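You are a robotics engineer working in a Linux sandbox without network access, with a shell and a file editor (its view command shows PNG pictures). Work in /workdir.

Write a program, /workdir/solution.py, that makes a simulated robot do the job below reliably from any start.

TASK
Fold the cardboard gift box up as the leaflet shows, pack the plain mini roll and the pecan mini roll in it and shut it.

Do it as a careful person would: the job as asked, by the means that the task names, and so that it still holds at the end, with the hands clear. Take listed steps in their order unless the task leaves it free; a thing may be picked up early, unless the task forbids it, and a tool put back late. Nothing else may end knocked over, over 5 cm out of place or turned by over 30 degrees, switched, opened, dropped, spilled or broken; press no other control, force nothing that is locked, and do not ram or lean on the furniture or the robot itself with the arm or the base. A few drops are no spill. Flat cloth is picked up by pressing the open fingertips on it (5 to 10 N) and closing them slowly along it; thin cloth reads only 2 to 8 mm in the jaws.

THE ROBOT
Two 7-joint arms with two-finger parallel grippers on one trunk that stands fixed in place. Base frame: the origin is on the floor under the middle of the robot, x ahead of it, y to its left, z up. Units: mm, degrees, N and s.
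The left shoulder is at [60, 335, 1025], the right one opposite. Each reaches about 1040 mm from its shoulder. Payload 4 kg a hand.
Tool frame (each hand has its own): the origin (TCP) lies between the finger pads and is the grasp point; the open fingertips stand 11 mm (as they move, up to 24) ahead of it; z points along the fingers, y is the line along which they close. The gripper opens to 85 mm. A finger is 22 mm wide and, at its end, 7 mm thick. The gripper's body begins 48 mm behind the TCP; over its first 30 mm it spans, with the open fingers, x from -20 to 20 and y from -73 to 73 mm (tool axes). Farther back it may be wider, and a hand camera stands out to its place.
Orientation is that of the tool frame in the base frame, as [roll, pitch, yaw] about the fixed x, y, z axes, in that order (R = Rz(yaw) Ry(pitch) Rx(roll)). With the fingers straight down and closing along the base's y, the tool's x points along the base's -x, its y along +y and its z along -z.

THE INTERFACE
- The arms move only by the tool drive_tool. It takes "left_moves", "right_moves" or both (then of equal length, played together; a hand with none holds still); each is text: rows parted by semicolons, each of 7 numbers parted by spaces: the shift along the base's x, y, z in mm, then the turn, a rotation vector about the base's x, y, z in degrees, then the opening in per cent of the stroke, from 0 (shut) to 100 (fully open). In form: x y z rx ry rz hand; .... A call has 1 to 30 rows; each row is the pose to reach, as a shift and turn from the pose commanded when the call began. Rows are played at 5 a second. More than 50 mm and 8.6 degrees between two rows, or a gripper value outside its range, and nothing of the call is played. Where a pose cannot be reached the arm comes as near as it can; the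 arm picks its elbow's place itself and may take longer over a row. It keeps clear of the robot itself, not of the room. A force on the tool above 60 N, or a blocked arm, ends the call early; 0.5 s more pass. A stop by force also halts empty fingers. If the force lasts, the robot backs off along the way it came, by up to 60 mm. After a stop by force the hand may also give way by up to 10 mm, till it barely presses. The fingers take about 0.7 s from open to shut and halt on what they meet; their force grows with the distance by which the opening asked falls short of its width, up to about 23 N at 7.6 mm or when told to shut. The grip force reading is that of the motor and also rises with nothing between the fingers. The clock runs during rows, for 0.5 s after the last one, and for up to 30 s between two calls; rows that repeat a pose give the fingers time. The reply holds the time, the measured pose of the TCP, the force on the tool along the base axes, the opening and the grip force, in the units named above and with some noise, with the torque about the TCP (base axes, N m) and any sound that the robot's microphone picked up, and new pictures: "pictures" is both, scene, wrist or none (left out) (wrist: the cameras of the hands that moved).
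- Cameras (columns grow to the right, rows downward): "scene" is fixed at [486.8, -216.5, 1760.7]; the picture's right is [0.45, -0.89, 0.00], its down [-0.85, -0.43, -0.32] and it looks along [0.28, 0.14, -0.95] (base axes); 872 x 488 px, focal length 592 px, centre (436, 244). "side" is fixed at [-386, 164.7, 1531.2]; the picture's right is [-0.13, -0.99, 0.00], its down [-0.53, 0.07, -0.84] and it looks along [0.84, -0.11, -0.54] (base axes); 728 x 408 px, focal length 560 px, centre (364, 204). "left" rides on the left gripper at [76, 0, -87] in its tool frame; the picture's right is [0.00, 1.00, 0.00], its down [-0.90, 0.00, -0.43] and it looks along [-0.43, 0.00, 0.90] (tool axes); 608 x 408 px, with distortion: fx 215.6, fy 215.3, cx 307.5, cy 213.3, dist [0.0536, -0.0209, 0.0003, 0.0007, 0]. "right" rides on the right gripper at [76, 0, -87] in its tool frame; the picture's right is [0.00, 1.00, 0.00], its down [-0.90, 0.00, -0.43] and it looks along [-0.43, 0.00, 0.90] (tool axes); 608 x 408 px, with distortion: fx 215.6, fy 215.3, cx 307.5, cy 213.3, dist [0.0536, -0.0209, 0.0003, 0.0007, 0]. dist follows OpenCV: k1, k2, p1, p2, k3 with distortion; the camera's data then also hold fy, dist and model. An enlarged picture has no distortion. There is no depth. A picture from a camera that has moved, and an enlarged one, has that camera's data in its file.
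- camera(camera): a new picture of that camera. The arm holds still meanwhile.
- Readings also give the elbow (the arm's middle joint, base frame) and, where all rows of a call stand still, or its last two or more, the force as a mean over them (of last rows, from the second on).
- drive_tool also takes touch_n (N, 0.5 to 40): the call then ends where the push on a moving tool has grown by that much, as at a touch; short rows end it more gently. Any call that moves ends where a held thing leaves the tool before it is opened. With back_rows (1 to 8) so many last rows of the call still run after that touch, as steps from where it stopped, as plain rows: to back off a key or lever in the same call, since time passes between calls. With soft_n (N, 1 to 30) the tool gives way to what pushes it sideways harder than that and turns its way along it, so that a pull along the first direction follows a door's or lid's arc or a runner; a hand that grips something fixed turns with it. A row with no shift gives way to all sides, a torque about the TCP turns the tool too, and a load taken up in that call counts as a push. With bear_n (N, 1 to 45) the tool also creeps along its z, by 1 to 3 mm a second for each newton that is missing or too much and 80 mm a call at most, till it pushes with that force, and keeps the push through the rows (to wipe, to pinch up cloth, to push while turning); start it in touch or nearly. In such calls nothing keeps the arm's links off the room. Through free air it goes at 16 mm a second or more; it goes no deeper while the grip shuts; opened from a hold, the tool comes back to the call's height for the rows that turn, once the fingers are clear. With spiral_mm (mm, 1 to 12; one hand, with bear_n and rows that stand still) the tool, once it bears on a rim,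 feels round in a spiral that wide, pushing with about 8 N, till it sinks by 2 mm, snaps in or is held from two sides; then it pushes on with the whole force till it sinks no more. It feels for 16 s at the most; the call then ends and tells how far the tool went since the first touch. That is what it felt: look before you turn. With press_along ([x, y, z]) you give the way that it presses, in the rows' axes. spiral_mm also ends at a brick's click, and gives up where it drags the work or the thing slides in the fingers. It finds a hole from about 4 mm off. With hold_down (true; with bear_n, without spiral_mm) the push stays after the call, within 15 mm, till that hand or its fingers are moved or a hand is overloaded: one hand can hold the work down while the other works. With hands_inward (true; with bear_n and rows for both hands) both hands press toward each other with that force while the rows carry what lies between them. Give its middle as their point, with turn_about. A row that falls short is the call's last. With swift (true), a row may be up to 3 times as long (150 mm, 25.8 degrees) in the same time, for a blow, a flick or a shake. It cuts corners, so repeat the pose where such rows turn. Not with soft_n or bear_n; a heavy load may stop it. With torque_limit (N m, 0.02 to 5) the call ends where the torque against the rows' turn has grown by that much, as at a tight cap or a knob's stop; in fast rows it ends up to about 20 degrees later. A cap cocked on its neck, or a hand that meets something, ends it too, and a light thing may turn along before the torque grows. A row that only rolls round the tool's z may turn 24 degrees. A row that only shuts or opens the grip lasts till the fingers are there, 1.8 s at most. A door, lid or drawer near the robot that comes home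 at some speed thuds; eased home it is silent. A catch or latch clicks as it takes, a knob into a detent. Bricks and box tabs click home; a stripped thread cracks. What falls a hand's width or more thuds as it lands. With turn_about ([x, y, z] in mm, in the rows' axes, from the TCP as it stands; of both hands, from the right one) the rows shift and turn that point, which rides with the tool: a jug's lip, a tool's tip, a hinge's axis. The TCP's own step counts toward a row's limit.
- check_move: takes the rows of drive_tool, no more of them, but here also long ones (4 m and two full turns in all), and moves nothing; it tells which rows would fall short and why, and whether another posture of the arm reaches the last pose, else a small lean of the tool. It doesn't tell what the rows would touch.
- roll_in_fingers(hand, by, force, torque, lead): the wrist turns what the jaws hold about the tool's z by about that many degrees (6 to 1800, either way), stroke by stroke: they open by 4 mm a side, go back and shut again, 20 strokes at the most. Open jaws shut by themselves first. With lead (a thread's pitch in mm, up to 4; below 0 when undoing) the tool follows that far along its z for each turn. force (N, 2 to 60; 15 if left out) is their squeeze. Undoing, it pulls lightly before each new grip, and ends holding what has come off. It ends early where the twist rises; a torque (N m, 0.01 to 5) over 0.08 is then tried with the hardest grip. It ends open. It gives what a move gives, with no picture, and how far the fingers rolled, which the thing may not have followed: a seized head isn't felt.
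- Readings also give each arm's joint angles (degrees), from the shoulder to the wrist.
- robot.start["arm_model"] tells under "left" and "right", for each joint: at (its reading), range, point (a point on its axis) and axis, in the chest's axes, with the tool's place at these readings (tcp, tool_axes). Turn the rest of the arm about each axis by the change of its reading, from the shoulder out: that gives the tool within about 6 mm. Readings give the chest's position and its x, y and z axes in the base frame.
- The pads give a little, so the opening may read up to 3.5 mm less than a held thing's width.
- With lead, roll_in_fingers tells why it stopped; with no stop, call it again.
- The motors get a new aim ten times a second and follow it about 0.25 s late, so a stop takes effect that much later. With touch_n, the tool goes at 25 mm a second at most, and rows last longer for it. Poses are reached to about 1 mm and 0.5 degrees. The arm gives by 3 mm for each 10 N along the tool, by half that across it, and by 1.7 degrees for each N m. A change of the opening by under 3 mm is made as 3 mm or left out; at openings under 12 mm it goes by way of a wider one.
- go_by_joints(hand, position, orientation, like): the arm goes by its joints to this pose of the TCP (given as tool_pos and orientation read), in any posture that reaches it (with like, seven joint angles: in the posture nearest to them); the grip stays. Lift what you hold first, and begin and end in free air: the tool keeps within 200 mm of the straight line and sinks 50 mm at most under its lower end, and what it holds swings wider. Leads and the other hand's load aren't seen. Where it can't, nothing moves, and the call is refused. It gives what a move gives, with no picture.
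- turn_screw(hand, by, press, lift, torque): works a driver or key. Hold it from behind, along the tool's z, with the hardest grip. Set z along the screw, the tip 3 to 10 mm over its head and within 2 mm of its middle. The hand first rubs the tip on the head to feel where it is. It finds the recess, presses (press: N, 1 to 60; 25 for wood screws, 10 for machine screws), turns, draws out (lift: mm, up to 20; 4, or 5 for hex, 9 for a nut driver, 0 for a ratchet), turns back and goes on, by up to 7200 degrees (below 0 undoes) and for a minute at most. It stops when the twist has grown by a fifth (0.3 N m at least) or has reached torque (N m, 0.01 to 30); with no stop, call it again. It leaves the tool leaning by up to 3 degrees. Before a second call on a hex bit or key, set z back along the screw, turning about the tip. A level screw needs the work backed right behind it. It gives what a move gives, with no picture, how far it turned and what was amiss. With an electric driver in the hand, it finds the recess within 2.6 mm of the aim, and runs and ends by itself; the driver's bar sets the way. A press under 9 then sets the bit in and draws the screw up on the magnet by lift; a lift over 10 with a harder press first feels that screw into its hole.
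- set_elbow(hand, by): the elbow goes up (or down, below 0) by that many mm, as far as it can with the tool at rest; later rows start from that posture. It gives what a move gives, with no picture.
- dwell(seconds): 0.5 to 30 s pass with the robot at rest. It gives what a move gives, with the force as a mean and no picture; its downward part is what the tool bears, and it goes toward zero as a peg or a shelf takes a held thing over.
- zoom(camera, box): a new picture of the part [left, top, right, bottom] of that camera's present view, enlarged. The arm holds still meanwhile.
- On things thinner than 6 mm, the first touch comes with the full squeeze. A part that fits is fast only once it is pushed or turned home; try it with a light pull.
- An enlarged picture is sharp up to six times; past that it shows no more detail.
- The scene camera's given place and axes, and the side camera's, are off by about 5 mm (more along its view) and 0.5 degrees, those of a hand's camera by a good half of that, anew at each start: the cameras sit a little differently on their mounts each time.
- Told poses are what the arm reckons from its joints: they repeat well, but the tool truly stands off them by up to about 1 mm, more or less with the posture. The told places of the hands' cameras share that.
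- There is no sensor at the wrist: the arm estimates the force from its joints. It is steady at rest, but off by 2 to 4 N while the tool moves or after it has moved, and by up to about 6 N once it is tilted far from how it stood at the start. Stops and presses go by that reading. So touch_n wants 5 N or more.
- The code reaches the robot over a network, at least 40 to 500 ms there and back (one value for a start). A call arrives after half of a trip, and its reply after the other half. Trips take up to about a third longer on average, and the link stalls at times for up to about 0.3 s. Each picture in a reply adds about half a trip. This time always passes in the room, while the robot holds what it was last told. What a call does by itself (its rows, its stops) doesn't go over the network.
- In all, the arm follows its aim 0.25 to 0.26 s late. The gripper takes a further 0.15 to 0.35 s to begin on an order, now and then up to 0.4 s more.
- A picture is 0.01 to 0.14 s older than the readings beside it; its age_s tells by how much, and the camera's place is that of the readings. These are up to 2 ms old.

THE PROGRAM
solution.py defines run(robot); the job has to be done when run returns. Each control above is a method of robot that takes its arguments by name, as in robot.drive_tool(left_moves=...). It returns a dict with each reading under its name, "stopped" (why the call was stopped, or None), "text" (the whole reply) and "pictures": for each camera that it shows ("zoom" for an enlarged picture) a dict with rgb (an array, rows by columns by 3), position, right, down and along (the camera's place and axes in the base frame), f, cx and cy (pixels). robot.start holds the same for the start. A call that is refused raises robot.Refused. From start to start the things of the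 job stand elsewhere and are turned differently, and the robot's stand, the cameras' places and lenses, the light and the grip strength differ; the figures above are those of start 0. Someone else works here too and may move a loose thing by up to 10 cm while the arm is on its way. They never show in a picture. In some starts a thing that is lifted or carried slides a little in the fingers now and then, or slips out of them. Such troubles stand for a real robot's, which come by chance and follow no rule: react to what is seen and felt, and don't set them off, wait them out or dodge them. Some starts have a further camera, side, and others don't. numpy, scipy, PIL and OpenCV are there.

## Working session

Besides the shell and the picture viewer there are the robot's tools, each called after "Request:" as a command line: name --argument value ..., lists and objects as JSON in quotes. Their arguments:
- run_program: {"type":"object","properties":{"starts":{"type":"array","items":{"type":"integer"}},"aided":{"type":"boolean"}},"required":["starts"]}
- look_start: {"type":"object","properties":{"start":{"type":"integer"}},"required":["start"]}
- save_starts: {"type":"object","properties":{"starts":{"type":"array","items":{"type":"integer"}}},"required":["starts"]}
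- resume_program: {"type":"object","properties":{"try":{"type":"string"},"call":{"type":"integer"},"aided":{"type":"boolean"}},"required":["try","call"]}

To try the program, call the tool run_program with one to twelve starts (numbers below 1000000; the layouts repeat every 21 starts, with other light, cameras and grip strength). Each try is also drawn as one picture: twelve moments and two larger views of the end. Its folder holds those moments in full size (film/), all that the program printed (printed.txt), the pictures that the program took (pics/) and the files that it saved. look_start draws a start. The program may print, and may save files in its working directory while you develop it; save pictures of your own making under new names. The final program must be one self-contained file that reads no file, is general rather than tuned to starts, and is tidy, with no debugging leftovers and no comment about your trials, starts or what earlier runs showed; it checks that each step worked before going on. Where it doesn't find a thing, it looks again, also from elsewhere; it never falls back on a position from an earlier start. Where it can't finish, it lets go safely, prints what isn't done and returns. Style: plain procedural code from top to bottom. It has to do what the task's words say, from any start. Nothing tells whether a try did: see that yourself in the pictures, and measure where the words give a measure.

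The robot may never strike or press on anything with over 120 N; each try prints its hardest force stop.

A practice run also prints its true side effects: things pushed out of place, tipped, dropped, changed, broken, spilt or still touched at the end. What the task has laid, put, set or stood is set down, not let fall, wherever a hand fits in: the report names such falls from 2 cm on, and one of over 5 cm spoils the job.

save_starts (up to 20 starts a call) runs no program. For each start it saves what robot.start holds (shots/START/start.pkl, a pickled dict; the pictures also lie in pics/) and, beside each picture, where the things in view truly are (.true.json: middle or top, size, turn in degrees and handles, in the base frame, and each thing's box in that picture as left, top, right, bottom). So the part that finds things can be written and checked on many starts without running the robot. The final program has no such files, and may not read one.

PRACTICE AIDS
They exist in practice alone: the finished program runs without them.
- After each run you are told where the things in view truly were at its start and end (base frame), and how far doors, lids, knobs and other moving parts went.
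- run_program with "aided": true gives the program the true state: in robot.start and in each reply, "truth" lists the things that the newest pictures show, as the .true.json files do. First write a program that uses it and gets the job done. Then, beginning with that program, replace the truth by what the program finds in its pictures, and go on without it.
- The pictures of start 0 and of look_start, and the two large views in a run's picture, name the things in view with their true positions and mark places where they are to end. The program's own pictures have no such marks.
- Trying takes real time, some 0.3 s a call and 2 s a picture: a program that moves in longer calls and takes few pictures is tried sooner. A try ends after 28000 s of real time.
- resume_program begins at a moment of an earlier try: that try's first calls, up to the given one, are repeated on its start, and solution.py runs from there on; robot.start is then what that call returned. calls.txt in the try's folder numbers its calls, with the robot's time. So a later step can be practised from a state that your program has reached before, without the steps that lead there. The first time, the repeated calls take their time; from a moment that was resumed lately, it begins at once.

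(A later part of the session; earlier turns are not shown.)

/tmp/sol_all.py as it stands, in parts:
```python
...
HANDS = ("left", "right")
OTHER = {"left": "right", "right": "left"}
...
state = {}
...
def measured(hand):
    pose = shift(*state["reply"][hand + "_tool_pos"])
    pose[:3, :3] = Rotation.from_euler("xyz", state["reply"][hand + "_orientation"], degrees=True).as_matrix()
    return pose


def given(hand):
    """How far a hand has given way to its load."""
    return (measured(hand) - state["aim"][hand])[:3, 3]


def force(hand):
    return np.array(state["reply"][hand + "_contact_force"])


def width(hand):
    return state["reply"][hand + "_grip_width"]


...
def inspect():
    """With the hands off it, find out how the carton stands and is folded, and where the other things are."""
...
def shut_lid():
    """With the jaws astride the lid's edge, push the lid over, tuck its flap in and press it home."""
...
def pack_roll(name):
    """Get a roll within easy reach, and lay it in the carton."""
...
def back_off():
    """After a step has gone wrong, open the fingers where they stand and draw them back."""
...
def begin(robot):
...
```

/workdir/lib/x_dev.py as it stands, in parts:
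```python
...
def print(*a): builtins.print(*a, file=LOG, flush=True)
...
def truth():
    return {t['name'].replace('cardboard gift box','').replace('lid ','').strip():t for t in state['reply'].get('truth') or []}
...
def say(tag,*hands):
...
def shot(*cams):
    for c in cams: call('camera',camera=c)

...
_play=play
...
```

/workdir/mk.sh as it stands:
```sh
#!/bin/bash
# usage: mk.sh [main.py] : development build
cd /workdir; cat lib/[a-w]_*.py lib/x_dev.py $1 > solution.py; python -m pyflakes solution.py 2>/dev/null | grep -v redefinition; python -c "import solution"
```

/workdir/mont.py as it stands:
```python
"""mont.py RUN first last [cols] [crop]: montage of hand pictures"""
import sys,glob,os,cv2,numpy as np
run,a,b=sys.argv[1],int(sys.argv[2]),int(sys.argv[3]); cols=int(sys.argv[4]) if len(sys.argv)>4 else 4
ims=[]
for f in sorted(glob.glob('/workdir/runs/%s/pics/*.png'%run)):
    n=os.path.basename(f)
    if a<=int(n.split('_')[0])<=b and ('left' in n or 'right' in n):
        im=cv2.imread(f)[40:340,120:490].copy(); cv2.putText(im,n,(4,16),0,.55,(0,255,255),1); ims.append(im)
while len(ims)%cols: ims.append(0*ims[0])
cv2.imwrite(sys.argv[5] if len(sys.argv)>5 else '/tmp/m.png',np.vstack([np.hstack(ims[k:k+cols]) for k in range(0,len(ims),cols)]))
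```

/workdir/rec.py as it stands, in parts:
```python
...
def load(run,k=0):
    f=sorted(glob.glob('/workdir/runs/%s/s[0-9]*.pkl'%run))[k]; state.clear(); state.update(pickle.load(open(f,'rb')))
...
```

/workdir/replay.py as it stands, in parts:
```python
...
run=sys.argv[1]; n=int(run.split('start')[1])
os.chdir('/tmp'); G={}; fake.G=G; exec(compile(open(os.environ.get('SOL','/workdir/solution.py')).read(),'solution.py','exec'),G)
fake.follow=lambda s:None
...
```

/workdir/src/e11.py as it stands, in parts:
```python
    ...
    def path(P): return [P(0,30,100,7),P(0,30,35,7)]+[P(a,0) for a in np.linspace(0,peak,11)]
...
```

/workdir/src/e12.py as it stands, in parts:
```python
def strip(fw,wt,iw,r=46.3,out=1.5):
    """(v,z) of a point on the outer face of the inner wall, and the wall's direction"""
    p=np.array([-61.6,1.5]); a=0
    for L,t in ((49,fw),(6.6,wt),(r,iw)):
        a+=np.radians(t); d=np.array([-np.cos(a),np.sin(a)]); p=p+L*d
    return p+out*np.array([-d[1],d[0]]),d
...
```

View /tmp/m1.png

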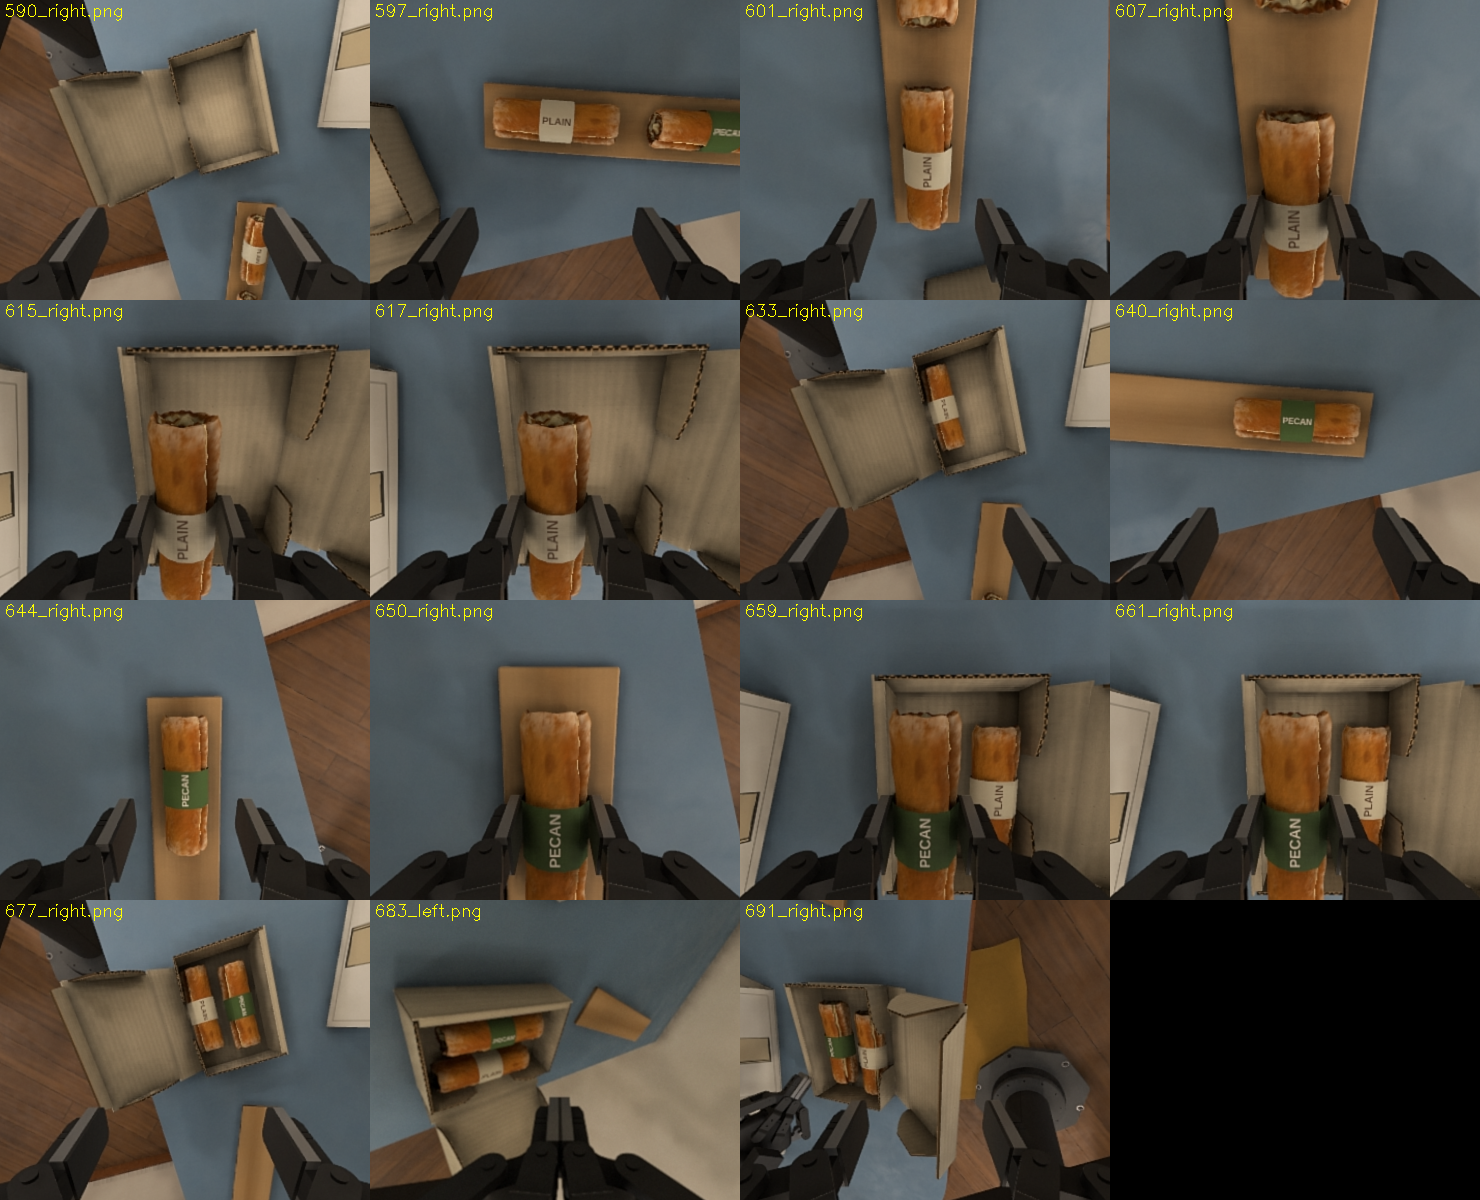

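```bash
cd /workdir && python mont.py 100_start145 670 775 4 /tmp/m1.png; ls shots | tr '\n' ' '
```

```text
0 1 10 105 11 12 13 14 15 16 17 18 19 2 20 3 4 5 6 7 8 9 
```

View /tmp/m1.png

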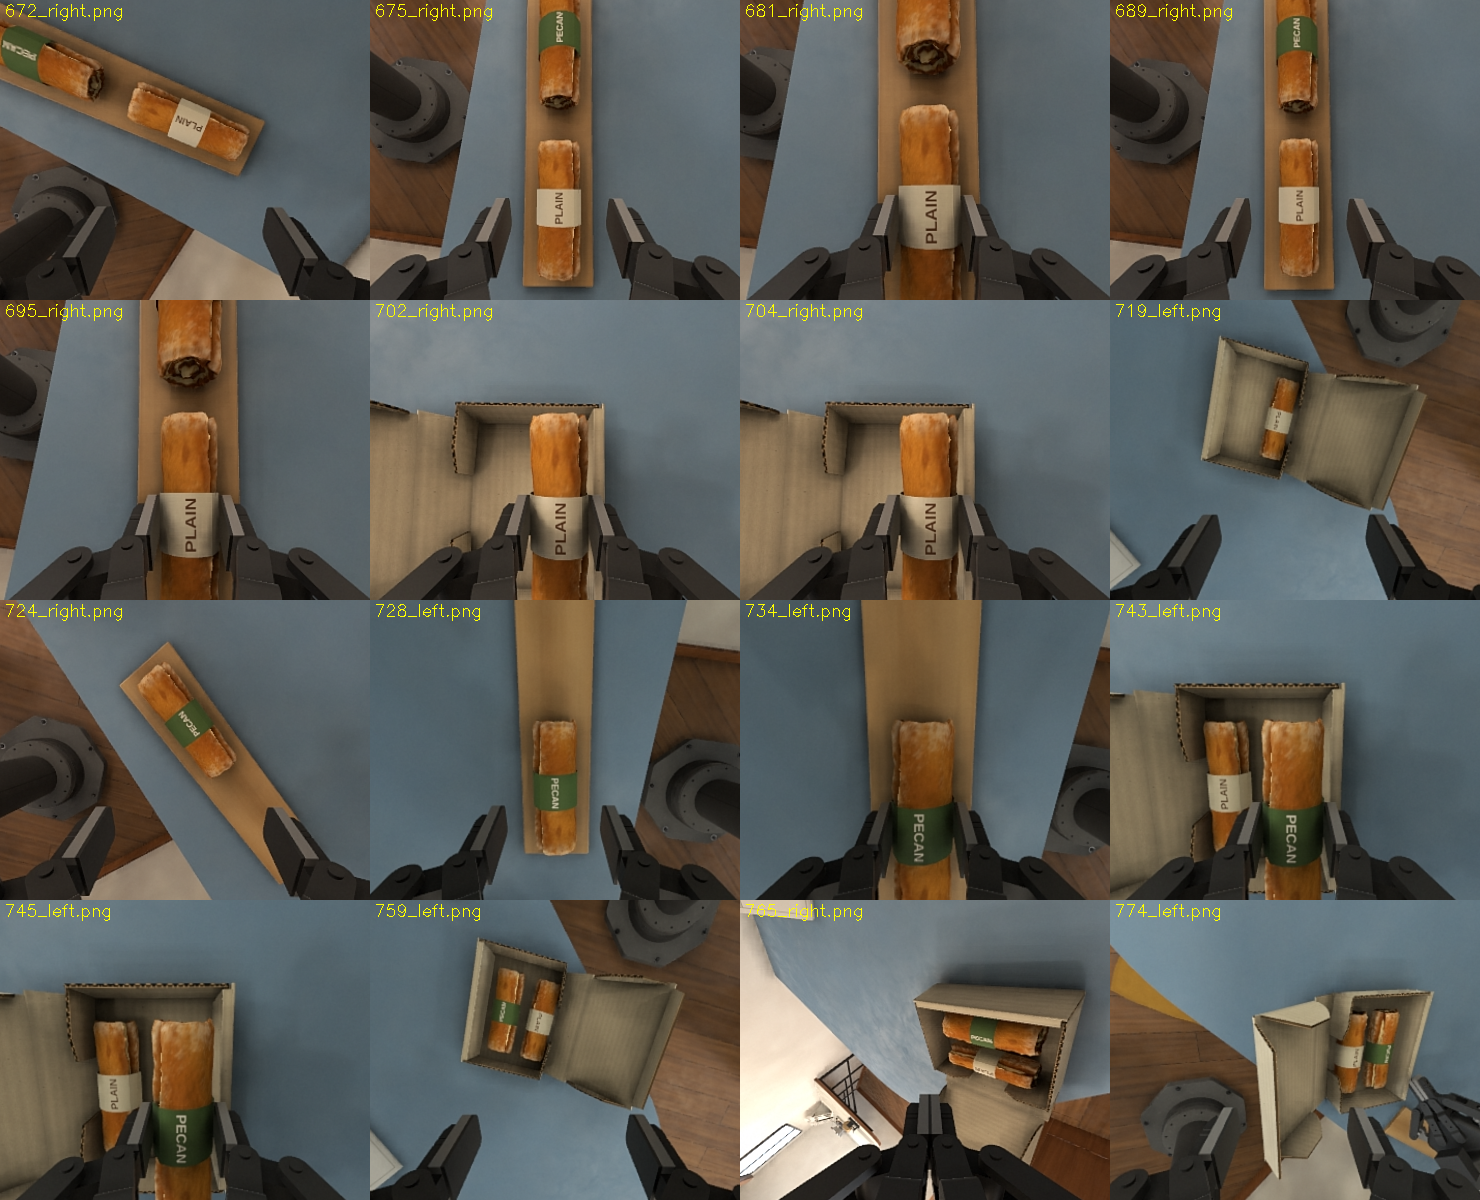

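Request:
save_starts --starts '[127,139,145]'

```text
shots/127: start.pkl, pics/000_scene.true.json, pics/000_right.true.json, pics/000_left.true.json, pics/000_side.true.json
shots/139: start.pkl, pics/000_scene.true.json, pics/000_right.true.json, pics/000_left.true.json, pics/000_side.true.json
shots/145: start.pkl, pics/000_scene.true.json, pics/000_right.true.json, pics/000_left.true.json, pics/000_side.true.json
```

```bash
cd /workdir && cat fake.py | head -70; cat lib/[a-w]_*.py lib/x_dev.py > /tmp/dev_099.py; for s in 127 139; do (mkdir -p /tmp/r$s; sed "s#os.chdir('/tmp')#os.chdir('/tmp/r$s')#" replay.py > /tmp/replay_$s.py; PYTHONPATH=/workdir SOL=/tmp/dev_099.py python /tmp/replay_$s.py 100_start$s > /tmp/r$s.txt 2>&1) & done; wait; tail -32 /tmp/r127.txt | cut -c1-200; tail -50 /tmp/r139.txt | cut -c1-200
```

```text
import sys,pickle,runpy,time,numpy as np,os
from scipy.spatial.transform import Rotation as Rot
class Fake:
    class Refused(Exception): pass
    def __init__(s,n):
        s.start=pickle.load(open(f'/workdir/shots/{n}/start.pkl','rb')); s.r={k:v for k,v in s.start.items() if k!='pictures'}; s.n=0; s.t=0
        s.r['text']=''; s.r['stopped']=None
        import glob,json
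        T={t['name']:t for f in glob.glob(f'/workdir/shots/{n}/pics/*.true.json') for t in (lambda d:d if isinstance(d,list) else d.get('things',d))(json.load(open(f)))}
        s.rolls={k:T[k+' mini roll'] for k in('plain','pecan')}
        for h in ('left','right'): s.r[h+'_elbow']=[0,0,3000]
    def drive_tool(s,**kw):
        s.n+=1
        for h in ('left','right'):
            if h+'_moves' in kw:
                R=np.array([[float(x) for x in r.split()] for r in kw[h+'_moves'].split(';')]); assert len(R)<=30
                A=np.vstack([np.zeros(7),R]); assert np.linalg.norm(np.diff(A[:,:3],axis=0),axis=1).max()<50
                Q=Rot.from_rotvec(A[:,3:6],degrees=True); assert np.degrees((Q[1:]*Q[:-1].inv()).magnitude()).max()<8.6
                assert 0<=R[:,6].min() and R[:,6].max()<=100
                s.r[h+'_tool_pos']=list(s.r[h+'_tool_pos']+R[-1,:3]); s.r[h+'_orientation']=list((Q[-1]*Rot.from_euler('xyz',s.r[h+'_orientation'],degrees=True)).as_euler('xyz',degrees=True))
                s.r[h+'_grip_width']=max(3,R[-1,6]*.85); k=len(R); s.r[h+'_grip_force']=3
        follow(s)
        s.t+=k*.2+.8; s.r['time']=s.t
        return dict(s.r)
    def dwell(s,seconds): s.t+=seconds; return dict(s.r)
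    def camera(s,camera): return {'text':'','stopped':None,'pictures':{camera:render(s,camera)}}
    def set_elbow(s,**kw): return dict(s.r)
LAY={0:(560.8,26.2,11.6),1:(534,-49,59.2),2:(637,271,52.1),3:(614,179,-163.4),4:(583,-18,-170.3),5:(642,236,158.4),6:(546,-10,-107.1),7:(532,-80,37.2),8:(606,230,-175.5),9:(453,-201,-27.8),10:(529,321,42.2),11:(402,-216,151.4),12:(559,88,93),13:(612,59,28.8),14:(439,-251,37.6),15:(645,218,-157),16:(577.8,218.5,-132.1),17:(582,95,68.8),18:(488,153,57.6),19:(697,270,47.4),20:(571,162,12.1)}

import cv2
def follow(s):
    for h,p in G['state']['loads'].items():
        m=G['shift'](*s.r[h+'_tool_pos']); m[:3,:3]=Rot.from_euler('xyz',s.r[h+'_orientation'],degrees=True).as_matrix()
        s.R[s.held]=m@p
def render(s,c):
    S=G['state']; carry=G['carry']; p={k:v for k,v in s.start['pictures'][c].items() if k not in('dist','fy')}
    if c in('left','right'):
        m=G['measured'](c); p['position']=carry(m,(76,0,-87)); p['right'],p['down'],p['along']=np.array([[0,1,0],[-.902,0,-.431],[-.431,0,.902]])@m[:3,:3].T
    A=np.array([p['right'],p['down'],p['along']]); im=np.zeros_like(p['rgb']); im[:]=(90,60,40); T=np.array([72,90,104.])
    def col(a,b,l=1): return tuple(np.clip(T*l*np.exp([a,0,b]),0,255))
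    def poly(P,colour):
        L=(P-p['position'])@A.T; out=[]
        for a,b in zip(L,np.roll(L,-1,0)):
            if a[2]>20: out.append(a)
            if (a[2]>20)!=(b[2]>20): out.append(a+(b-a)*(20-a[2])/(b[2]-a[2]))
        if len(out)>2:
            L=np.array(out); cv2.fillConvexPoly(im,cv2.convexHull(np.rint((p['f']*L[:,:2]/L[:,2:]+(p['cx'],p['cy']))*16).astype(np.int32)),colour,8,4)
    poly(s.table,col(0,0)); Lf=carry(s.leaflet,G['LEAFLET']); poly(Lf[[0,1,4,3]],col(.22,-.25,1.6)); poly(Lf[[1,2,5,4]],col(.22,-.25,1.6))
    poly(carry(s.board,[(-160,-35,0),(160,-35,0),(160,35,0),(-160,35,0)]),col(.45,-.7,.9))
    for n in G['PANELS']:
        for z in(0,3): poly(carry(S['box'] if S['lenses'] else s.box,G['outline'](n,S['folds'],z)),col(.27,-.42,1.6))
    for n,p_ in S['packed'].items(): s.R[n]=S['box']@p_
    for n,R in s.R.items():
        for a in np.radians(np.arange(0,360,15)):
            if R[:3,:3]@(0,np.cos(a+.13),np.sin(a+.13))@(p['position']-R[:3,3])>0:
                for x0,x1,cc in((-62,62,col(.64,-1)),(-15,15,col(.25,-.29,1.8) if n=='plain' else col(0,-.62,.8))):
                    poly(carry(R,[(x,21*np.cos(b),19*np.sin(b)) for x,b in((x0,a),(x1,a),(x1,a+.27),(x0,a+.27))]),cc)
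    return {**p,'rgb':im}
if __name__=='__main__':
    os.chdir('/tmp')
    for n in map(int,sys.argv[1:]):
        G={}; exec(compile(open(os.environ.get('SOL','/workdir/solution.py')).read(),'solution.py','exec'),G)
        G['say']=G['keep']=lambda *a:None; G['print']=print; G['truth']=lambda:{}
        r=Fake(n); t=time.time(); G['as_view']=G.get('_as_view',G['as_view']); S=G['state']
        G['begin'](r); G['map_room']([G['as_view'](p,c) for c,p in r.start['pictures'].items()])
        r.box=G['flat_pose'](*LAY[n]); r.leaflet=G['flat_pose'](*S['leaflet']); r.table=np.c_[cv2.boxPoints(cv2.minAreaRect(G['MAP'][S['inside']>0][:,:2].astype(np.float32))),[740]*4]
        r.R={k:G['shift'](z=27)@G['flat_pose'](*q['centre'][:2],q['yaw']) for k,q in r.rolls.items()}
        r.board=r.R['plain']@G['shift'](z=-19); r.board[:2,3]=(r.R['plain']+r.R['pecan'])[:2,3]/2
        pu=G['pick_up']
        def pick_up(n,*a): r.held=n; return pu(n,*a)
Traceback (most recent call last):
  File "/tmp/replay_127.py", line 2, in <module>
    import sys,os,json,glob,pickle,cv2,numpy as np,fake
ModuleNotFoundError: No module named 'cv2'
Traceback (most recent call last):
  File "/tmp/replay_139.py", line 2, in <module>
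    import sys,os,json,glob,pickle,cv2,numpy as np,fake
ModuleNotFoundError: No module named 'cv2'
```

```bash
cd /workdir && ls runs/100_start139/pics | grep png | tail -40 | tr '\n' ' '; python mont.py 100_start139 790 1000 4 /tmp/m1.png
```

```text
742_right.png 744_right.png 750_right.png 767_scene.png 770_right.png 772_right.png 778_right.png 789_right.png 790_scene.png 791_right.png 803_scene.png 806_left.png 810_left.png 811_scene.png 822_scene.png 825_left.png 829_left.png 830_scene.png 838_right.png 839_scene.png 871_scene.png 874_left.png 878_left.png 879_scene.png 887_right.png 888_scene.png 921_scene.png 924_left.png 927_left.png 928_scene.png 940_scene.png 943_left.png 946_scene.png 949_left.png 952_scene.png 955_left.png 958_scene.png 961_left.png 964_scene.png 967_left.png 
```

View /tmp/m1.png

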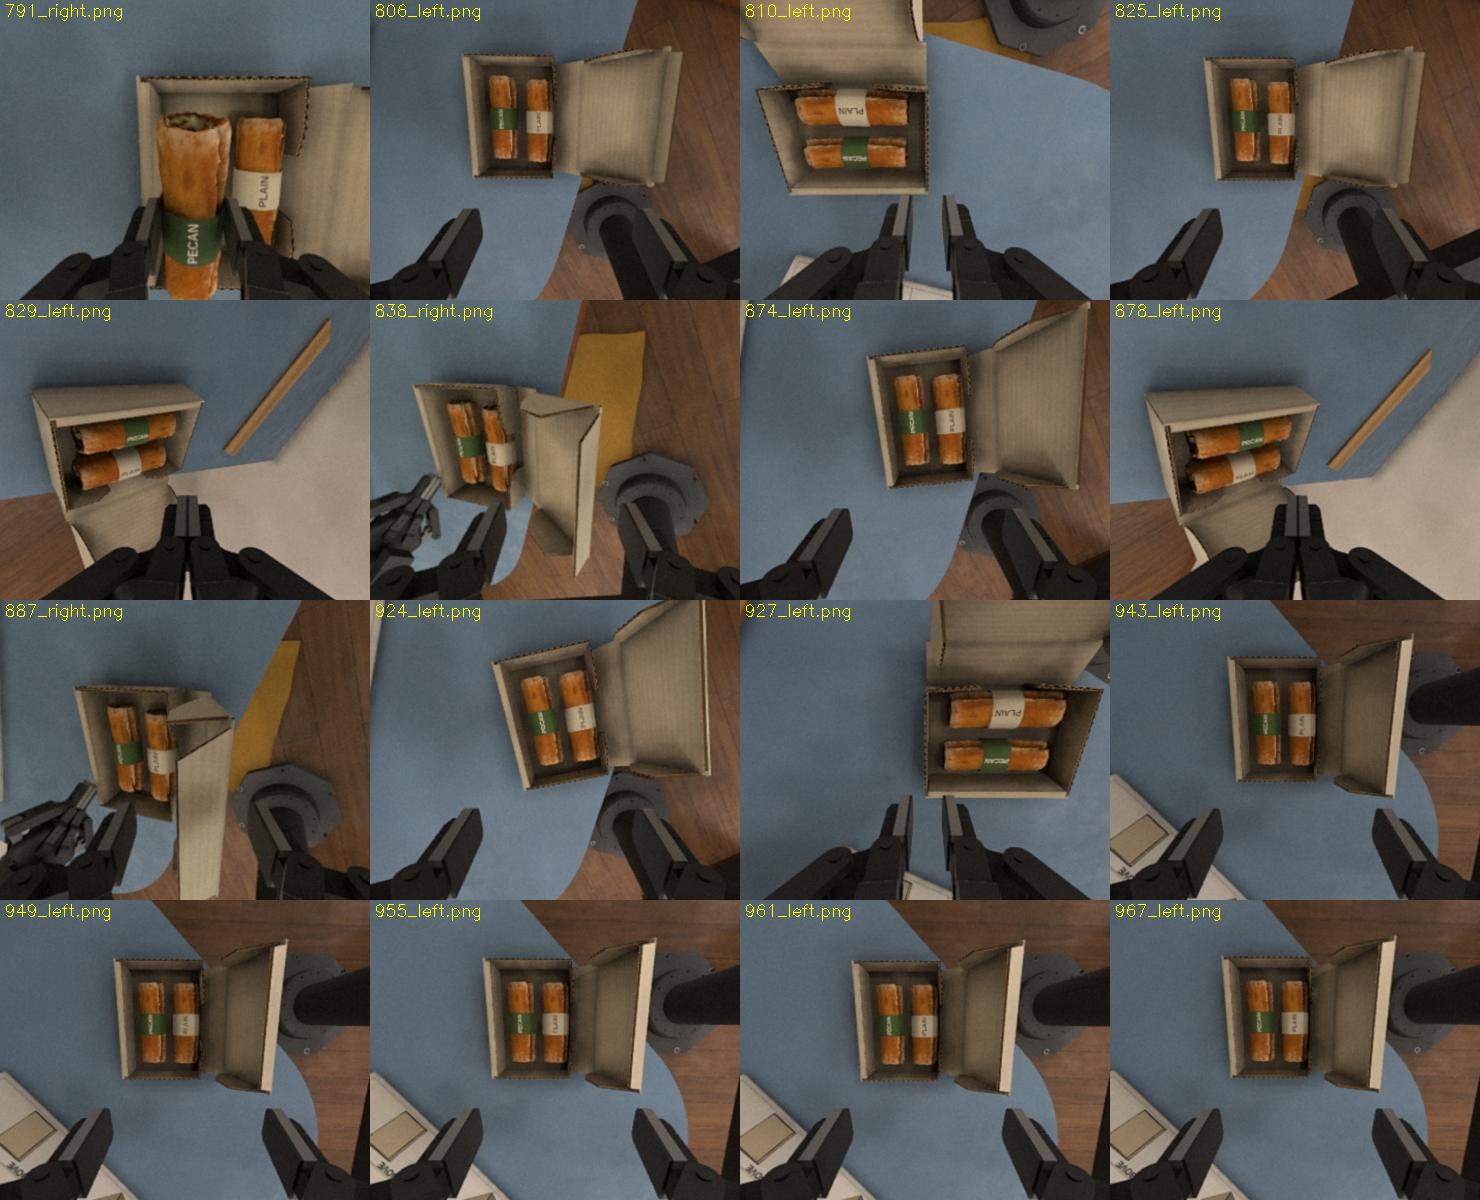

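```bash
cd /workdir; for s in 127 139; do (PYTHONPATH=$PYTHONPATH:/workdir SOL=/tmp/dev_099.py python /tmp/replay_$s.py 100_start$s > /tmp/r$s.txt 2>&1) & done; wait; tail -32 /tmp/r127.txt | cut -c1-200; echo; tail -50 /tmp/r139.txt | cut -c1-200; ls runs/100_start139/film
```

```text
== fold in the flap
PLAN 0.5 right 1
  glance l None
  glance r None
SEEN #590 [552. -49. 136.] None FL 59/-99
== pack the plain roll
  find plain [ 730. -224.  116.] 767.0 None
DIRECT ('right', (0, 0, 0))
PLAN 0.0 right 0
  check plain None
   crept -2.5 None
   squeeze 3.0 37.4
  glance r None
   crept 0.5 None
   squeeze 3.0 37.4
SEEN #633 [552. -49. 136.] None  ('plain', array([ 9., 36.,  0.]))
== pack the pecan roll
  find pecan [ 800. -367.  116.] 767.0 None
DIRECT ('right', (0, 15, 0))
PLAN 0.0 right 0
  check pecan None
   crept 4.0 None
   squeeze 3.0 37.4
  glance r None
   crept 2.5 None
   squeeze 3.0 37.4
SEEN #677 [552. -49. 136.] None  ('plain', array([ 9., 38., -1.])) ('pecan', array([ -1., -17.,  -1.]))
== shut the lid
PLAN 2.4 right 1
  glance l None
  glance r None
SEEN #726 [553. -48. 137.] None BW 86/-99 LID 90/-99 FL 90/-99 ('plain', array([ 9., 38., -1.])) ('pecan', array([ -1., -17.,  -1.]))

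  glance l None
  glance r None
  agreement 0.87 left
SEEN #924 [588.  59. 161.] None  ('plain', array([ 2., 37.,  0.])) ('pecan', array([ -2., -18.,   0.]))
== shut the lid
PLAN 2.3 right 1
  glance l None
   skip /940_scene.png wanted right
   skip s/943_left.png wanted right
   skip /946_scene.png wanted right
   skip s/949_left.png wanted right
   skip /952_scene.png wanted right
   skip s/955_left.png wanted right
   skip /958_scene.png wanted right
   skip s/961_left.png wanted right
   skip /964_scene.png wanted right
   skip s/967_left.png wanted right
Traceback (most recent call last):
  File "/tmp/replay_139.py", line 25, in <module>
    G['run'](R(n))
    ~~~~~~~~^^^^^^
  File "solution.py", line 1983, in run
    fold_and_pack()
    ~~~~~~~~~~~~~^^
  File "solution.py", line 1970, in fold_and_pack
    step(*arguments)
    ~~~~^^^^^^^^^^^^
  File "solution.py", line 1665, in shut_lid
    hand, way = prepare([placed(shift(x), way) for x in (30, -30)], corners, 24)
                ~~~~~~~^^^^^^^^^^^^^^^^^^^^^^^^^^^^^^^^^^^^^^^^^^^^^^^^^^^^^^^^^
  File "solution.py", line 1379, in prepare
    arrive(hand, *way[0][0])
    ~~~~~~^^^^^^^^^^^^^^^^^^
  File "solution.py", line 1336, in arrive
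    glance(hand)
    ~~~~~~^^^^^^
  File "solution.py", line 2059, in g
  File "solution.py", line 1070, in glance
    views = [look(hand), look("scene")]
             ~~~~^^^^^^
  File "solution.py", line 516, in look
    return as_view(call("camera", camera=camera)["pictures"][camera], camera)
                   ~~~~^^^^^^^^^^^^^^^^^^^^^^^^^
  File "solution.py", line 2024, in call
  File "solution.py", line 203, in call
    reply = getattr(state["robot"], control)(**arguments)
  File "/tmp/replay_139.py", line 10, in camera
    while not P[0].endswith(camera+'.png'): print('   skip',P.pop(0)[-14:],'wanted',camera)
              ~^^^
IndexError: list index out of range
00_0s.png
01_212s.png
02_511s.png
03_726s.png
04_926s.png
05_1092s.png
06_1308s.png
07_1443s.png
08_1498s.png
09_1574s.png
10_1676s.png
11_1728s.png
```

```bash
cd /workdir; grep -n -A32 "== pack the plain" /tmp/r139.txt | cut -c1-200 | tail -34;  grep -A9 "SEEN #806" /tmp/r139.txt | cut -c1-200;  grep -A12 "SEEN #825" /tmp/r139.txt | cut -c1-200; sed -n 785,842p runs/100_start139/calls.txt | tr '\n' '|'; python - <<'E'
import cv2,numpy as np
ims=[cv2.imread('/workdir/runs/100_start139/pics/%d_scene.png'%n)[200:440,220:520] for n in (822,830,839,871,879,888,921,928)]
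ims=[cv2.resize(i,None,fx=1.25,fy=1.25) for i in ims]
f=cv2.imread('/workdir/runs/100_start139/film/09_1574s.png'); print(f.shape)
cv2.imwrite('/tmp/m1.png',np.vstack([np.hstack(ims[:4]),np.hstack(ims[4:])]))
E
```

```text
107-SEEN #695 [625.  48. 149.] None 
108:== pack the plain roll
109-PLAN 0.0 right 0
110-  check plain None
111-   crept 1.0 None
112-   squeeze 3.0 37.4
113-  glance r None
114-   crept 0.0 None
115-   squeeze 3.0 37.4
116-SEEN #736 [625.  48. 149.] None  ('plain', array([ 2., 37., -0.]))
117-== pack the pecan roll
118-  find pecan [978. -84.  30.] 767.0 None
119-DIRECT None
120-  check pecan None
121-   crept 0.5 None
122-   squeeze 3.0 37.4
123-   squeeze 3.0 37.4
124-NEARER right [978.5 -84.   30. ] [  0. -50. 180.]
125-  find pecan [770. -82.  50.] 759.0 None
126-DIRECT ('right', (0, -15, 180))
127-PLAN 0.4 right 0
128-  check pecan None
129-   crept -2.5 None
130-   squeeze 3.0 37.4
131-  glance r None
132-   crept -4.5 None
133-   squeeze 3.0 37.4
134-SEEN #806 [625.  48. 149.] None  ('plain', array([ 2., 36., -1.])) ('pecan', array([ -2., -19.,  -0.]))
135-== shut the lid
136-PLAN 2.2 right 1 [575.  50. 150.] slide
137-  glance l None
138-SEEN #825 [574.  49. 150.] None  ('plain', array([ 2., 37., -1.])) ('pecan', array([ -3., -19.,  -1.]))
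139-== shut the lid
140-PLAN 0.0 right 1
SEEN #806 [625.  48. 149.] None  ('plain', array([ 2., 36., -1.])) ('pecan', array([ -2., -19.,  -0.]))
== shut the lid
PLAN 2.2 right 1 [575.  50. 150.] slide
  glance l None
SEEN #825 [574.  49. 150.] None  ('plain', array([ 2., 37., -1.])) ('pecan', array([ -3., -19.,  -1.]))
== shut the lid
PLAN 0.0 right 1
  glance l None
  glance r None
SEEN #874 [584.  56. 155.] None BW -0/-99 LID 91/-99 FL 90/-99 LW 104/-99 ('plain', array([ 2., 37.,  0.])) ('pecan', array([ -2., -18.,  -0.]))
SEEN #825 [574.  49. 150.] None  ('plain', array([ 2., 37., -1.])) ('pecan', array([ -3., -19.,  -1.]))
== shut the lid
PLAN 0.0 right 1
  glance l None
  glance r None
SEEN #874 [584.  56. 155.] None BW -0/-99 LID 91/-99 FL 90/-99 LW 104/-99 ('plain', array([ 2., 37.,  0.])) ('pecan', array([ -2., -18.,  -0.]))
== shut the lid
PLAN 1.1 right 1
  glance l None
  glance r None
  agreement 0.87 left
SEEN #924 [588.  59. 161.] None  ('plain', array([ 2., 37.,  0.])) ('pecan', array([ -2., -18.,   0.]))
== shut the lid
785 1469.7 s drive_tool|786 1472.3 s drive_tool|787 1473.1 s drive_tool|788 1473.2 s camera|789 1476.9 s drive_tool|790 1478.3 s drive_tool|791 1478.3 s camera|792 1484.0 s drive_tool|793 1485.4 s drive_tool|794 1486.7 s set_elbow|795 1486.8 s camera|796 1486.9 s camera|797 1489.0 s drive_tool|798 1490.5 s drive_tool|799 1491.6 s drive_tool|800 1492.8 s drive_tool|801 1493.8 s drive_tool|802 1497.1 s drive_tool|803 1498.2 s drive_tool|804 1498.3 s camera|805 1498.4 s camera|806 1500.5 s drive_tool|807 1501.9 s drive_tool|808 1503.1 s drive_tool|809 1504.2 s drive_tool|810 1505.2 s drive_tool|811 1506.3 s drive_tool|812 1507.5 s drive_tool|813 1508.7 s drive_tool|814 1509.9 s drive_tool|815 1510.7 s drive_tool|816 1511.9 s drive_tool|817 1513.8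 s drive_tool|818 1515.0 s drive_tool|819 1516.2 s drive_tool|820 1517.4 s drive_tool|821 1518.5 s drive_tool|822 1519.9 s drive_tool|823 1521.1 s drive_tool|824 1521.9 s drive_tool|825 1523.6 s drive_tool|826 1528.2 s dwell|827 1530.7 s drive_tool|828 1532.7 s drive_tool|829 1534.0 s drive_tool|830 1534.8 s drive_tool|831 1535.9 s set_elbow|832 1538.5 s drive_tool|833 1540.5 s drive_tool|834 1541.3 s drive_tool|835 1544.3 s drive_tool|836 1546.0 s drive_tool|837 1546.1 s camera|838 1551.2 s drive_tool|839 1552.6 s drive_tool|840 1552.7 s camera|841 1559.7 s drive_tool|842 1561.3 s drive_tool|(400, 640, 3)
```

View /tmp/m1.png

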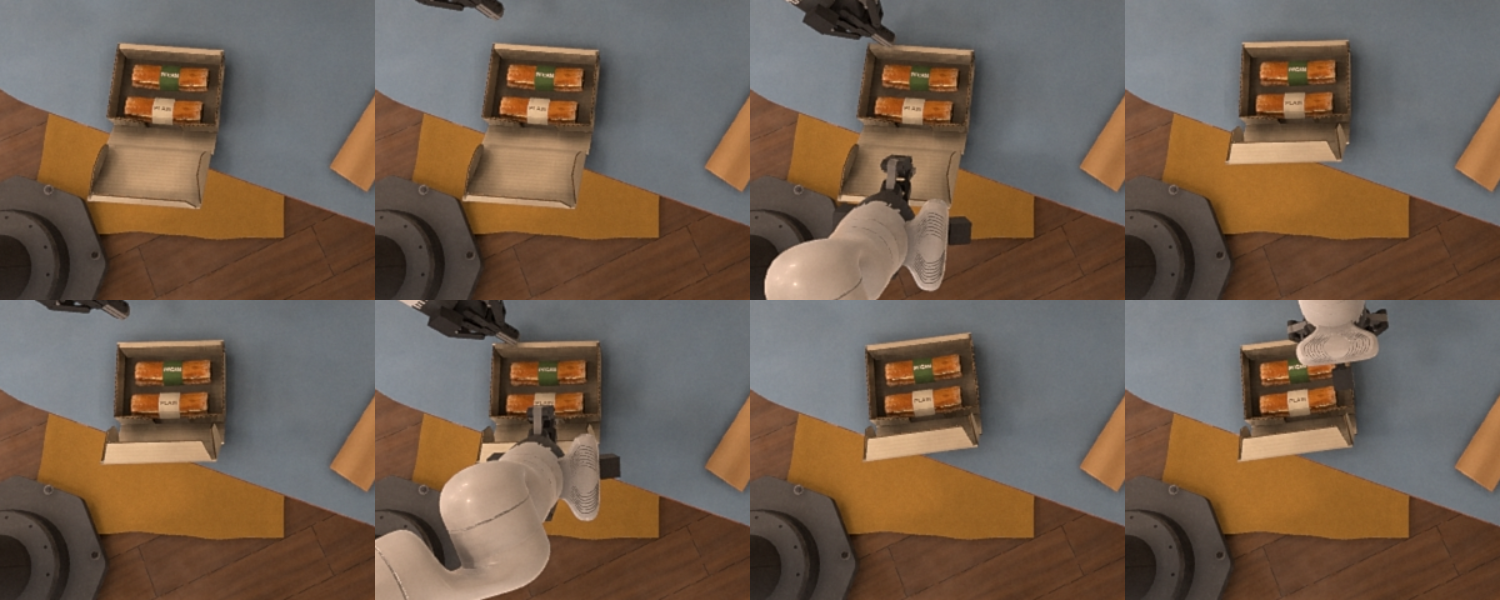

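```bash
cd /workdir; s=145; mkdir -p /tmp/r$s; sed "s#os.chdir('/tmp')#os.chdir('/tmp/r$s')#" replay.py > /tmp/replay_$s.py; PYTHONPATH=$PYTHONPATH:/workdir SOL=/tmp/dev_099.py python /tmp/replay_$s.py 100_start$s > /tmp/r$s.txt 2>&1; grep -A22 -m1 "== pack the plain" /tmp/r145.txt | cut -c1-160
python - <<'E'
import glob,os
for s,pic in ((127,590),(139,825),(145,667)):
    P=[int(os.path.basename(f).split('_')[0]) for f in sorted(glob.glob('/workdir/runs/100_start%d/pics/*.png'%s)) if '/000_' not in f]
    C=[l.split() for l in open('/workdir/runs/100_start%d/calls.txt'%s) if l.strip().endswith('camera')]
    print(s,len(P),len(C),C[P.index(pic)],os.path.exists('/tmp/r%d/s%04d.pkl'%(s,pic)))
    os.system('cp /tmp/r%d/s%04d.pkl /workdir/my/s%d.pkl'%(s,pic,s))
E
```

```text
== pack the plain roll
  find plain [ 658. -273.   98.] 767.0 None
DIRECT ('right', (0, -30, 180))
PLAN 0.2 right 0
  check plain None
   crept 2.5 None
   squeeze 3.0 37.4
   skip /695_right.png wanted scene
   skip /702_right.png wanted scene
  glance r None
   crept -6.5 None
   squeeze 3.0 37.4
SEEN #719 [674. 148.  45.] None  ('plain', array([ 0., 36., -0.]))
== pack the pecan roll
  find pecan [ 638. -123.   98.] 767.0 None
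DIRECT ('left', (0, 15, 0))
PLAN 0.0 left 0
  check pecan None
   crept -0.5 None
   squeeze 3.0 37.4
  glance l None
   crept 3.0 None
   squeeze 3.0 37.4
127 124 124 ['554', '1217.0', 's', 'camera'] True
139 170 170 ['791', '1478.3', 's', 'camera'] True
145 158 158 ['637', '1188.7', 's', 'camera'] True
```

```bash
cd /workdir; ls -la my/s1*.pkl; cat > my/m_res.py <<'E'

def run(robot):
    t=robot.start['time']; s,calls={1217:(127,554),1478:(139,791),1189:(145,637)}[min((1217,1478,1189),key=lambda k:abs(k-t))]
    begin(robot,calls); aim_,op=state['aim'],state['opening']
    state.update(pickle.load(open('/workdir/my/s%d.pkl'%s,'rb'))); state.update(aim=aim_,opening=op,calls=calls,said={})
    try:
        if s==139:
            global play
            def play(hand,*strokes):
                for st in strokes: _play(hand,st); shot('scene'); say('stroke',hand,OTHER[hand])
            try: shut_lid()
            except Trouble as e: print('Could not',e); shot('scene',*HANDS); back_off()
            inspect()
        else:
            global move
            _move=move
            def move(h,*a,**k):
                _move(h,*a,**k)
                if h in state['busy']:
                    shot(h); r=state['reply']; t=truth().get('plain mini roll',{})
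                    print('  mv #%d'%state['calls'],len(a),measured(h)[:3,3],'e',given(h),'F',force(h),'w',width(h),'g',r[h+'_grip_force'],t.get('centre'),t.get('tilt'),t.get('size'))
            pack_roll('plain'); inspect()
    except Trouble as e: print('TROUBLE',e)
E
./mk.sh my/m_res.py
```

```text
-rw-r--r-- 1 agent agent 2398332 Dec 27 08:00 my/s127.pkl
-rw-r--r-- 1 agent agent 2398011 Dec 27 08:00 my/s139.pkl
-rw-r--r-- 1 agent agent 2398608 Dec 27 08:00 my/s145.pkl
```

Request:
resume_program --try "100_start139" --call 791 --aided true

```text
start 139: the program ran to its end; ended at 1552 s after 69 calls; force stops 0; side effects: none; picture: runs/102_start139/film.png
truly, at the start (base frame, mm): cardboard gift box middle [612.0, 59.0, 741.0], turned 29.0 degrees; plain mini roll middle [839.0, -164.0, 767.0], turned 30.0 degrees; cardboard gift box inside top [611.0, 60.0, 743.0], turned 29.0 degrees; pecan mini roll middle [977.0, -83.0, 767.0], turned 30.0 degrees; cardboard gift box lid middle [531.0, 205.0, 741.0], turned to -0.0 degrees (shut 90.0, open 0.0); cardboard gift box back wall middle [570.0, 134.0, 741.0], turned to -0.0 degrees (shut 90.0, open 0.0); cardboard gift box left lid wing middle [444.0, 161.0, 741.0], turned to 0.0 degrees (shut 90.0, open 0.0); cardboard gift box left back ear middle [475.0, 82.0, 741.0], turned to 0.0 degrees (shut 90.0, open 0.0); cardboard gift box lid flap middle [494.0, 272.0, 741.0], turned to 0.0 degrees (shut 90.0, open 0.0); cardboard gift box right lid wing middle [615.0, 255.0, 741.0], turned to 0.0 degrees (shut 90.0, open 0.0); cardboard gift box right back ear middle [665.0, 186.0, 741.0], turned to 0.0 degrees (shut 90.0, open 0.0); cardboard gift box left side middle [516.0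, 6.0, 741.0], turned to 0.0 degrees (shut 90.0, open 0.0); cardboard gift box left front ear middle [559.0, -70.0, 741.0], turned to -0.0 degrees (shut 90.0, open 0.0); cardboard gift box right side middle [707.0, 111.0, 741.0], turned to 0.0 degrees (shut 90.0, open 0.0); cardboard gift box front wall middle [653.0, -17.0, 741.0], turned to -0.0 degrees (shut 90.0, open 0.0); cardboard gift box inner wall middle [680.0, -65.0, 741.0], turned to -0.0 degrees (shut 90.0, open 0.0)
truly, at the end (base frame, mm): cardboard gift box middle [582.0, 54.0, 741.0], turned 156.0 degrees; plain mini roll middle [566.0, 22.0, 762.0], turned -24.0 degrees; cardboard gift box inside top [581.0, 52.0, 743.0], turned 156.0 degrees; pecan mini roll middle [592.0, 70.0, 762.0], turned -24.0 degrees; cardboard gift box lid flap middle [529.0, -66.0, 893.0], turned to 54.4 degrees (shut 90.0, open 0.0); cardboard gift box right lid wing middle [469.0, -12.0, 833.0], turned to 98.1 degrees (shut 90.0, open 0.0); cardboard gift box lid middle [533.0, -57.0, 824.0], turned to 31.1 degrees (shut 90.0, open 0.0); cardboard gift box wall top middle [605.0, 107.0, 790.0], turned to 92.8 degrees (shut 90.0, open 0.0); cardboard gift box right side middle [505.0, 87.0, 766.0], turned to 89.7 degrees (shut 90.0, open 0.0); cardboard gift box right front ear middle [555.0, 129.0, 766.0], turned to 89.6 degrees (shut 90.0, open 0.0); cardboard gift box right back ear middle [506.0, 21.0, 766.0], turned to 86.5 degrees (shut 90.0, open 0.0); cardboard gift box left lid wing middle [609.0, -74.0, 833.0], turned to 99.5 degrees (shut 90.0, open 0.0); cardboard gift box inner wall middle [604.0, 104.0, 766.0], turned to 86.3 degrees (shut 90.0, open 0.0); cardboard gift box front wall middle [606.0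, 110.0, 766.0], turned to 89.4 degrees (shut 90.0, open 0.0); cardboard gift box back wall middle [549.0, -21.0, 756.0], turned to 37.5 degrees (shut 90.0, open 0.0); cardboard gift box left front ear middle [655.0, 85.0, 766.0], turned to 89.6 degrees (shut 90.0, open 0.0)
truly, parts that move: cardboard gift box lid turns from 90 (shut) to 0 (open) degrees: -0 at the start, -0.3 to 74.9 on the way, 31.1 at the end; cardboard gift box back wall turns from 90 (shut) to 0 (open) degrees: -0 at the start, -1.3 to 87.2 on the way, 37.5 at the end; cardboard gift box left lid wing turns from 90 (shut) to 0 (open) degrees: 0 at the start, 0 to 170.2 on the way, 99.5 at the end; cardboard gift box left back ear turns from 90 (shut) to 0 (open) degrees: 0 at the start, -29.4 to 150 on the way, 86.9 at the end; cardboard gift box lid flap turns from 90 (shut) to 0 (open) degrees: 0 at the start, -1.3 to 102.4 on the way, 54.4 at the end; cardboard gift box right lid wing turns from 90 (shut) to 0 (open) degrees: 0 at the start, 0 to 168.8 on the way, 98.1 at the end; cardboard gift box right back ear turns from 90 (shut) to 0 (open) degrees: 0 at the start, -23.6 to 149.4 on the way, 86.5 at the end; cardboard gift box left side turns from 90 (shut) to 0 (open) degrees: 0 at the start, 0 to 147.2 on the way, 89.6 at the end
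```

Request:
resume_program --try "100_start145" --call 637 --aided true

```text
start 145: the program ran to its end; ended at 1261 s after 57 calls; force stops 0; side effects: none; picture: runs/103_start145/film.png
truly, at the start (base frame, mm): cardboard gift box middle [697.0, 270.0, 741.0], turned 47.0 degrees; plain mini roll middle [659.0, -273.0, 767.0], turned 98.0 degrees; cardboard gift box inside top [695.0, 271.0, 743.0], turned 47.0 degrees; pecan mini roll middle [636.0, -115.0, 767.0], turned 98.0 degrees; cardboard gift box left back ear middle [560.0, 248.0, 741.0], turned to 0.0 degrees (shut 90.0, open 0.0); cardboard gift box left lid wing middle [505.0, 313.0, 741.0], turned to 0.0 degrees (shut 90.0, open 0.0); cardboard gift box back wall middle [633.0, 328.0, 741.0], turned to -0.0 degrees (shut 90.0, open 0.0); cardboard gift box lid middle [573.0, 383.0, 741.0], turned to -0.0 degrees (shut 90.0, open 0.0); cardboard gift box left side middle [623.0, 190.0, 741.0], turned to 0.0 degrees (shut 90.0, open 0.0); cardboard gift box lid flap middle [517.0, 435.0, 741.0], turned to -0.0 degrees (shut 90.0, open 0.0); cardboard gift box right lid wing middle [637.0, 457.0, 741.0], turned to 0.0 degrees (shut 90.0, open 0.0); cardboard gift box right back ear middle [707.0, 408.0, 741.0], turned to 0.0 degrees (shut 90.0, open 0.0); cardboard gift box left front ear middle [688.0, 131.0, 741.0], turned to 0.0 degrees (shut 90.0, open 0.0); cardboard gift box front wall middle [760.0, 212.0, 741.0], turned to -0.0 degrees (shut 90.0, open 0.0); cardboard gift box right side middle [770.0, 350.0, 741.0], turned to -0.0 degrees (shut 90.0, open 0.0); cardboard gift box wall top middle [781.0, 193.0, 741.0], turned to -0.0 degrees (shut 90.0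, open 0.0)
truly, at the end (base frame, mm): cardboard gift box middle [673.0, 149.0, 741.0], turned 45.0 degrees; plain mini roll middle [648.0, 172.0, 761.0], turned 46.0 degrees; cardboard gift box inside top [672.0, 150.0, 743.0], turned 45.0 degrees; pecan mini roll middle [637.0, -117.0, 767.0], turned 98.0 degrees; cardboard gift box lid flap middle [544.0, 278.0, 865.0], turned to 58.0 degrees (shut 90.0, open 0.0); cardboard gift box right lid wing middle [632.0, 297.0, 824.0], turned to 101.0 degrees (shut 90.0, open 0.0); cardboard gift box lid middle [572.0, 250.0, 809.0], turned to 0.6 degrees (shut 90.0, open 0.0); cardboard gift box left lid wing middle [524.0, 189.0, 824.0], turned to 98.0 degrees (shut 90.0, open 0.0); cardboard gift box right back ear middle [671.0, 231.0, 766.0], turned to 86.8 degrees (shut 90.0, open 0.0); cardboard gift box right side middle [733.0, 209.0, 766.0], turned to 89.7 degrees (shut 90.0, open 0.0); cardboard gift box back wall middle [616.0, 206.0, 757.0], turned to 39.5 degrees (shut 90.0, open 0.0); cardboard gift box wall top middle [715.0, 108.0, 790.0], turned to 90.8 degrees (shut 90.0, open 0.0); cardboard gift box left back ear middle [591.0, 151.0, 766.0], turned to 86.8 degrees (shut 90.0, open 0.0); cardboard gift box right front ear middle [754.0, 147.0, 766.0], turned to 89.6 degrees (shut 90.0, open 0.0); cardboard gift box inner wall middle [712.0, 111.0, 766.0], turned to 88.4 degrees (shut 90.0, open 0.0); cardboard gift box front wall middle [717.0, 105.0, 766.0], turned to 89.4 degrees (shut 90.0, open 0.0)
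truly, parts that move: cardboard gift box left back ear turns from 90 (shut) to 0 (open) degrees: 0 at the start, -26.7 to 150.1 on the way, 86.8 at the end; cardboard gift box left lid wing turns from 90 (shut) to 0 (open) degrees: 0 at the start, 0 to 167.9 on the way, 98 at the end; cardboard gift box back wall turns from 90 (shut) to 0 (open) degrees: -0 at the start, -0.8 to 86.7 on the way, 39.5 at the end; cardboard gift box lid turns from 90 (shut) to 0 (open) degrees: -0 at the start, -0.4 to 13.9 on the way, 0.6 at the end; cardboard gift box left side turns from 90 (shut) to 0 (open) degrees: 0 at the start, 0 to 145.9 on the way, 89.5 at the end; cardboard gift box lid flap turns from 90 (shut) to 0 (open) degrees: -0 at the start, -2.4 to 102.1 on the way, 58 at the end; cardboard gift box right lid wing turns from 90 (shut) to 0 (open) degrees: 0 at the start, 0 to 172 on the way, 101 at the end; cardboard gift box right back ear turns from 90 (shut) to 0 (open) degrees: 0 at the start, -27.9 to 150.2 on the way, 86.8 at the end
```

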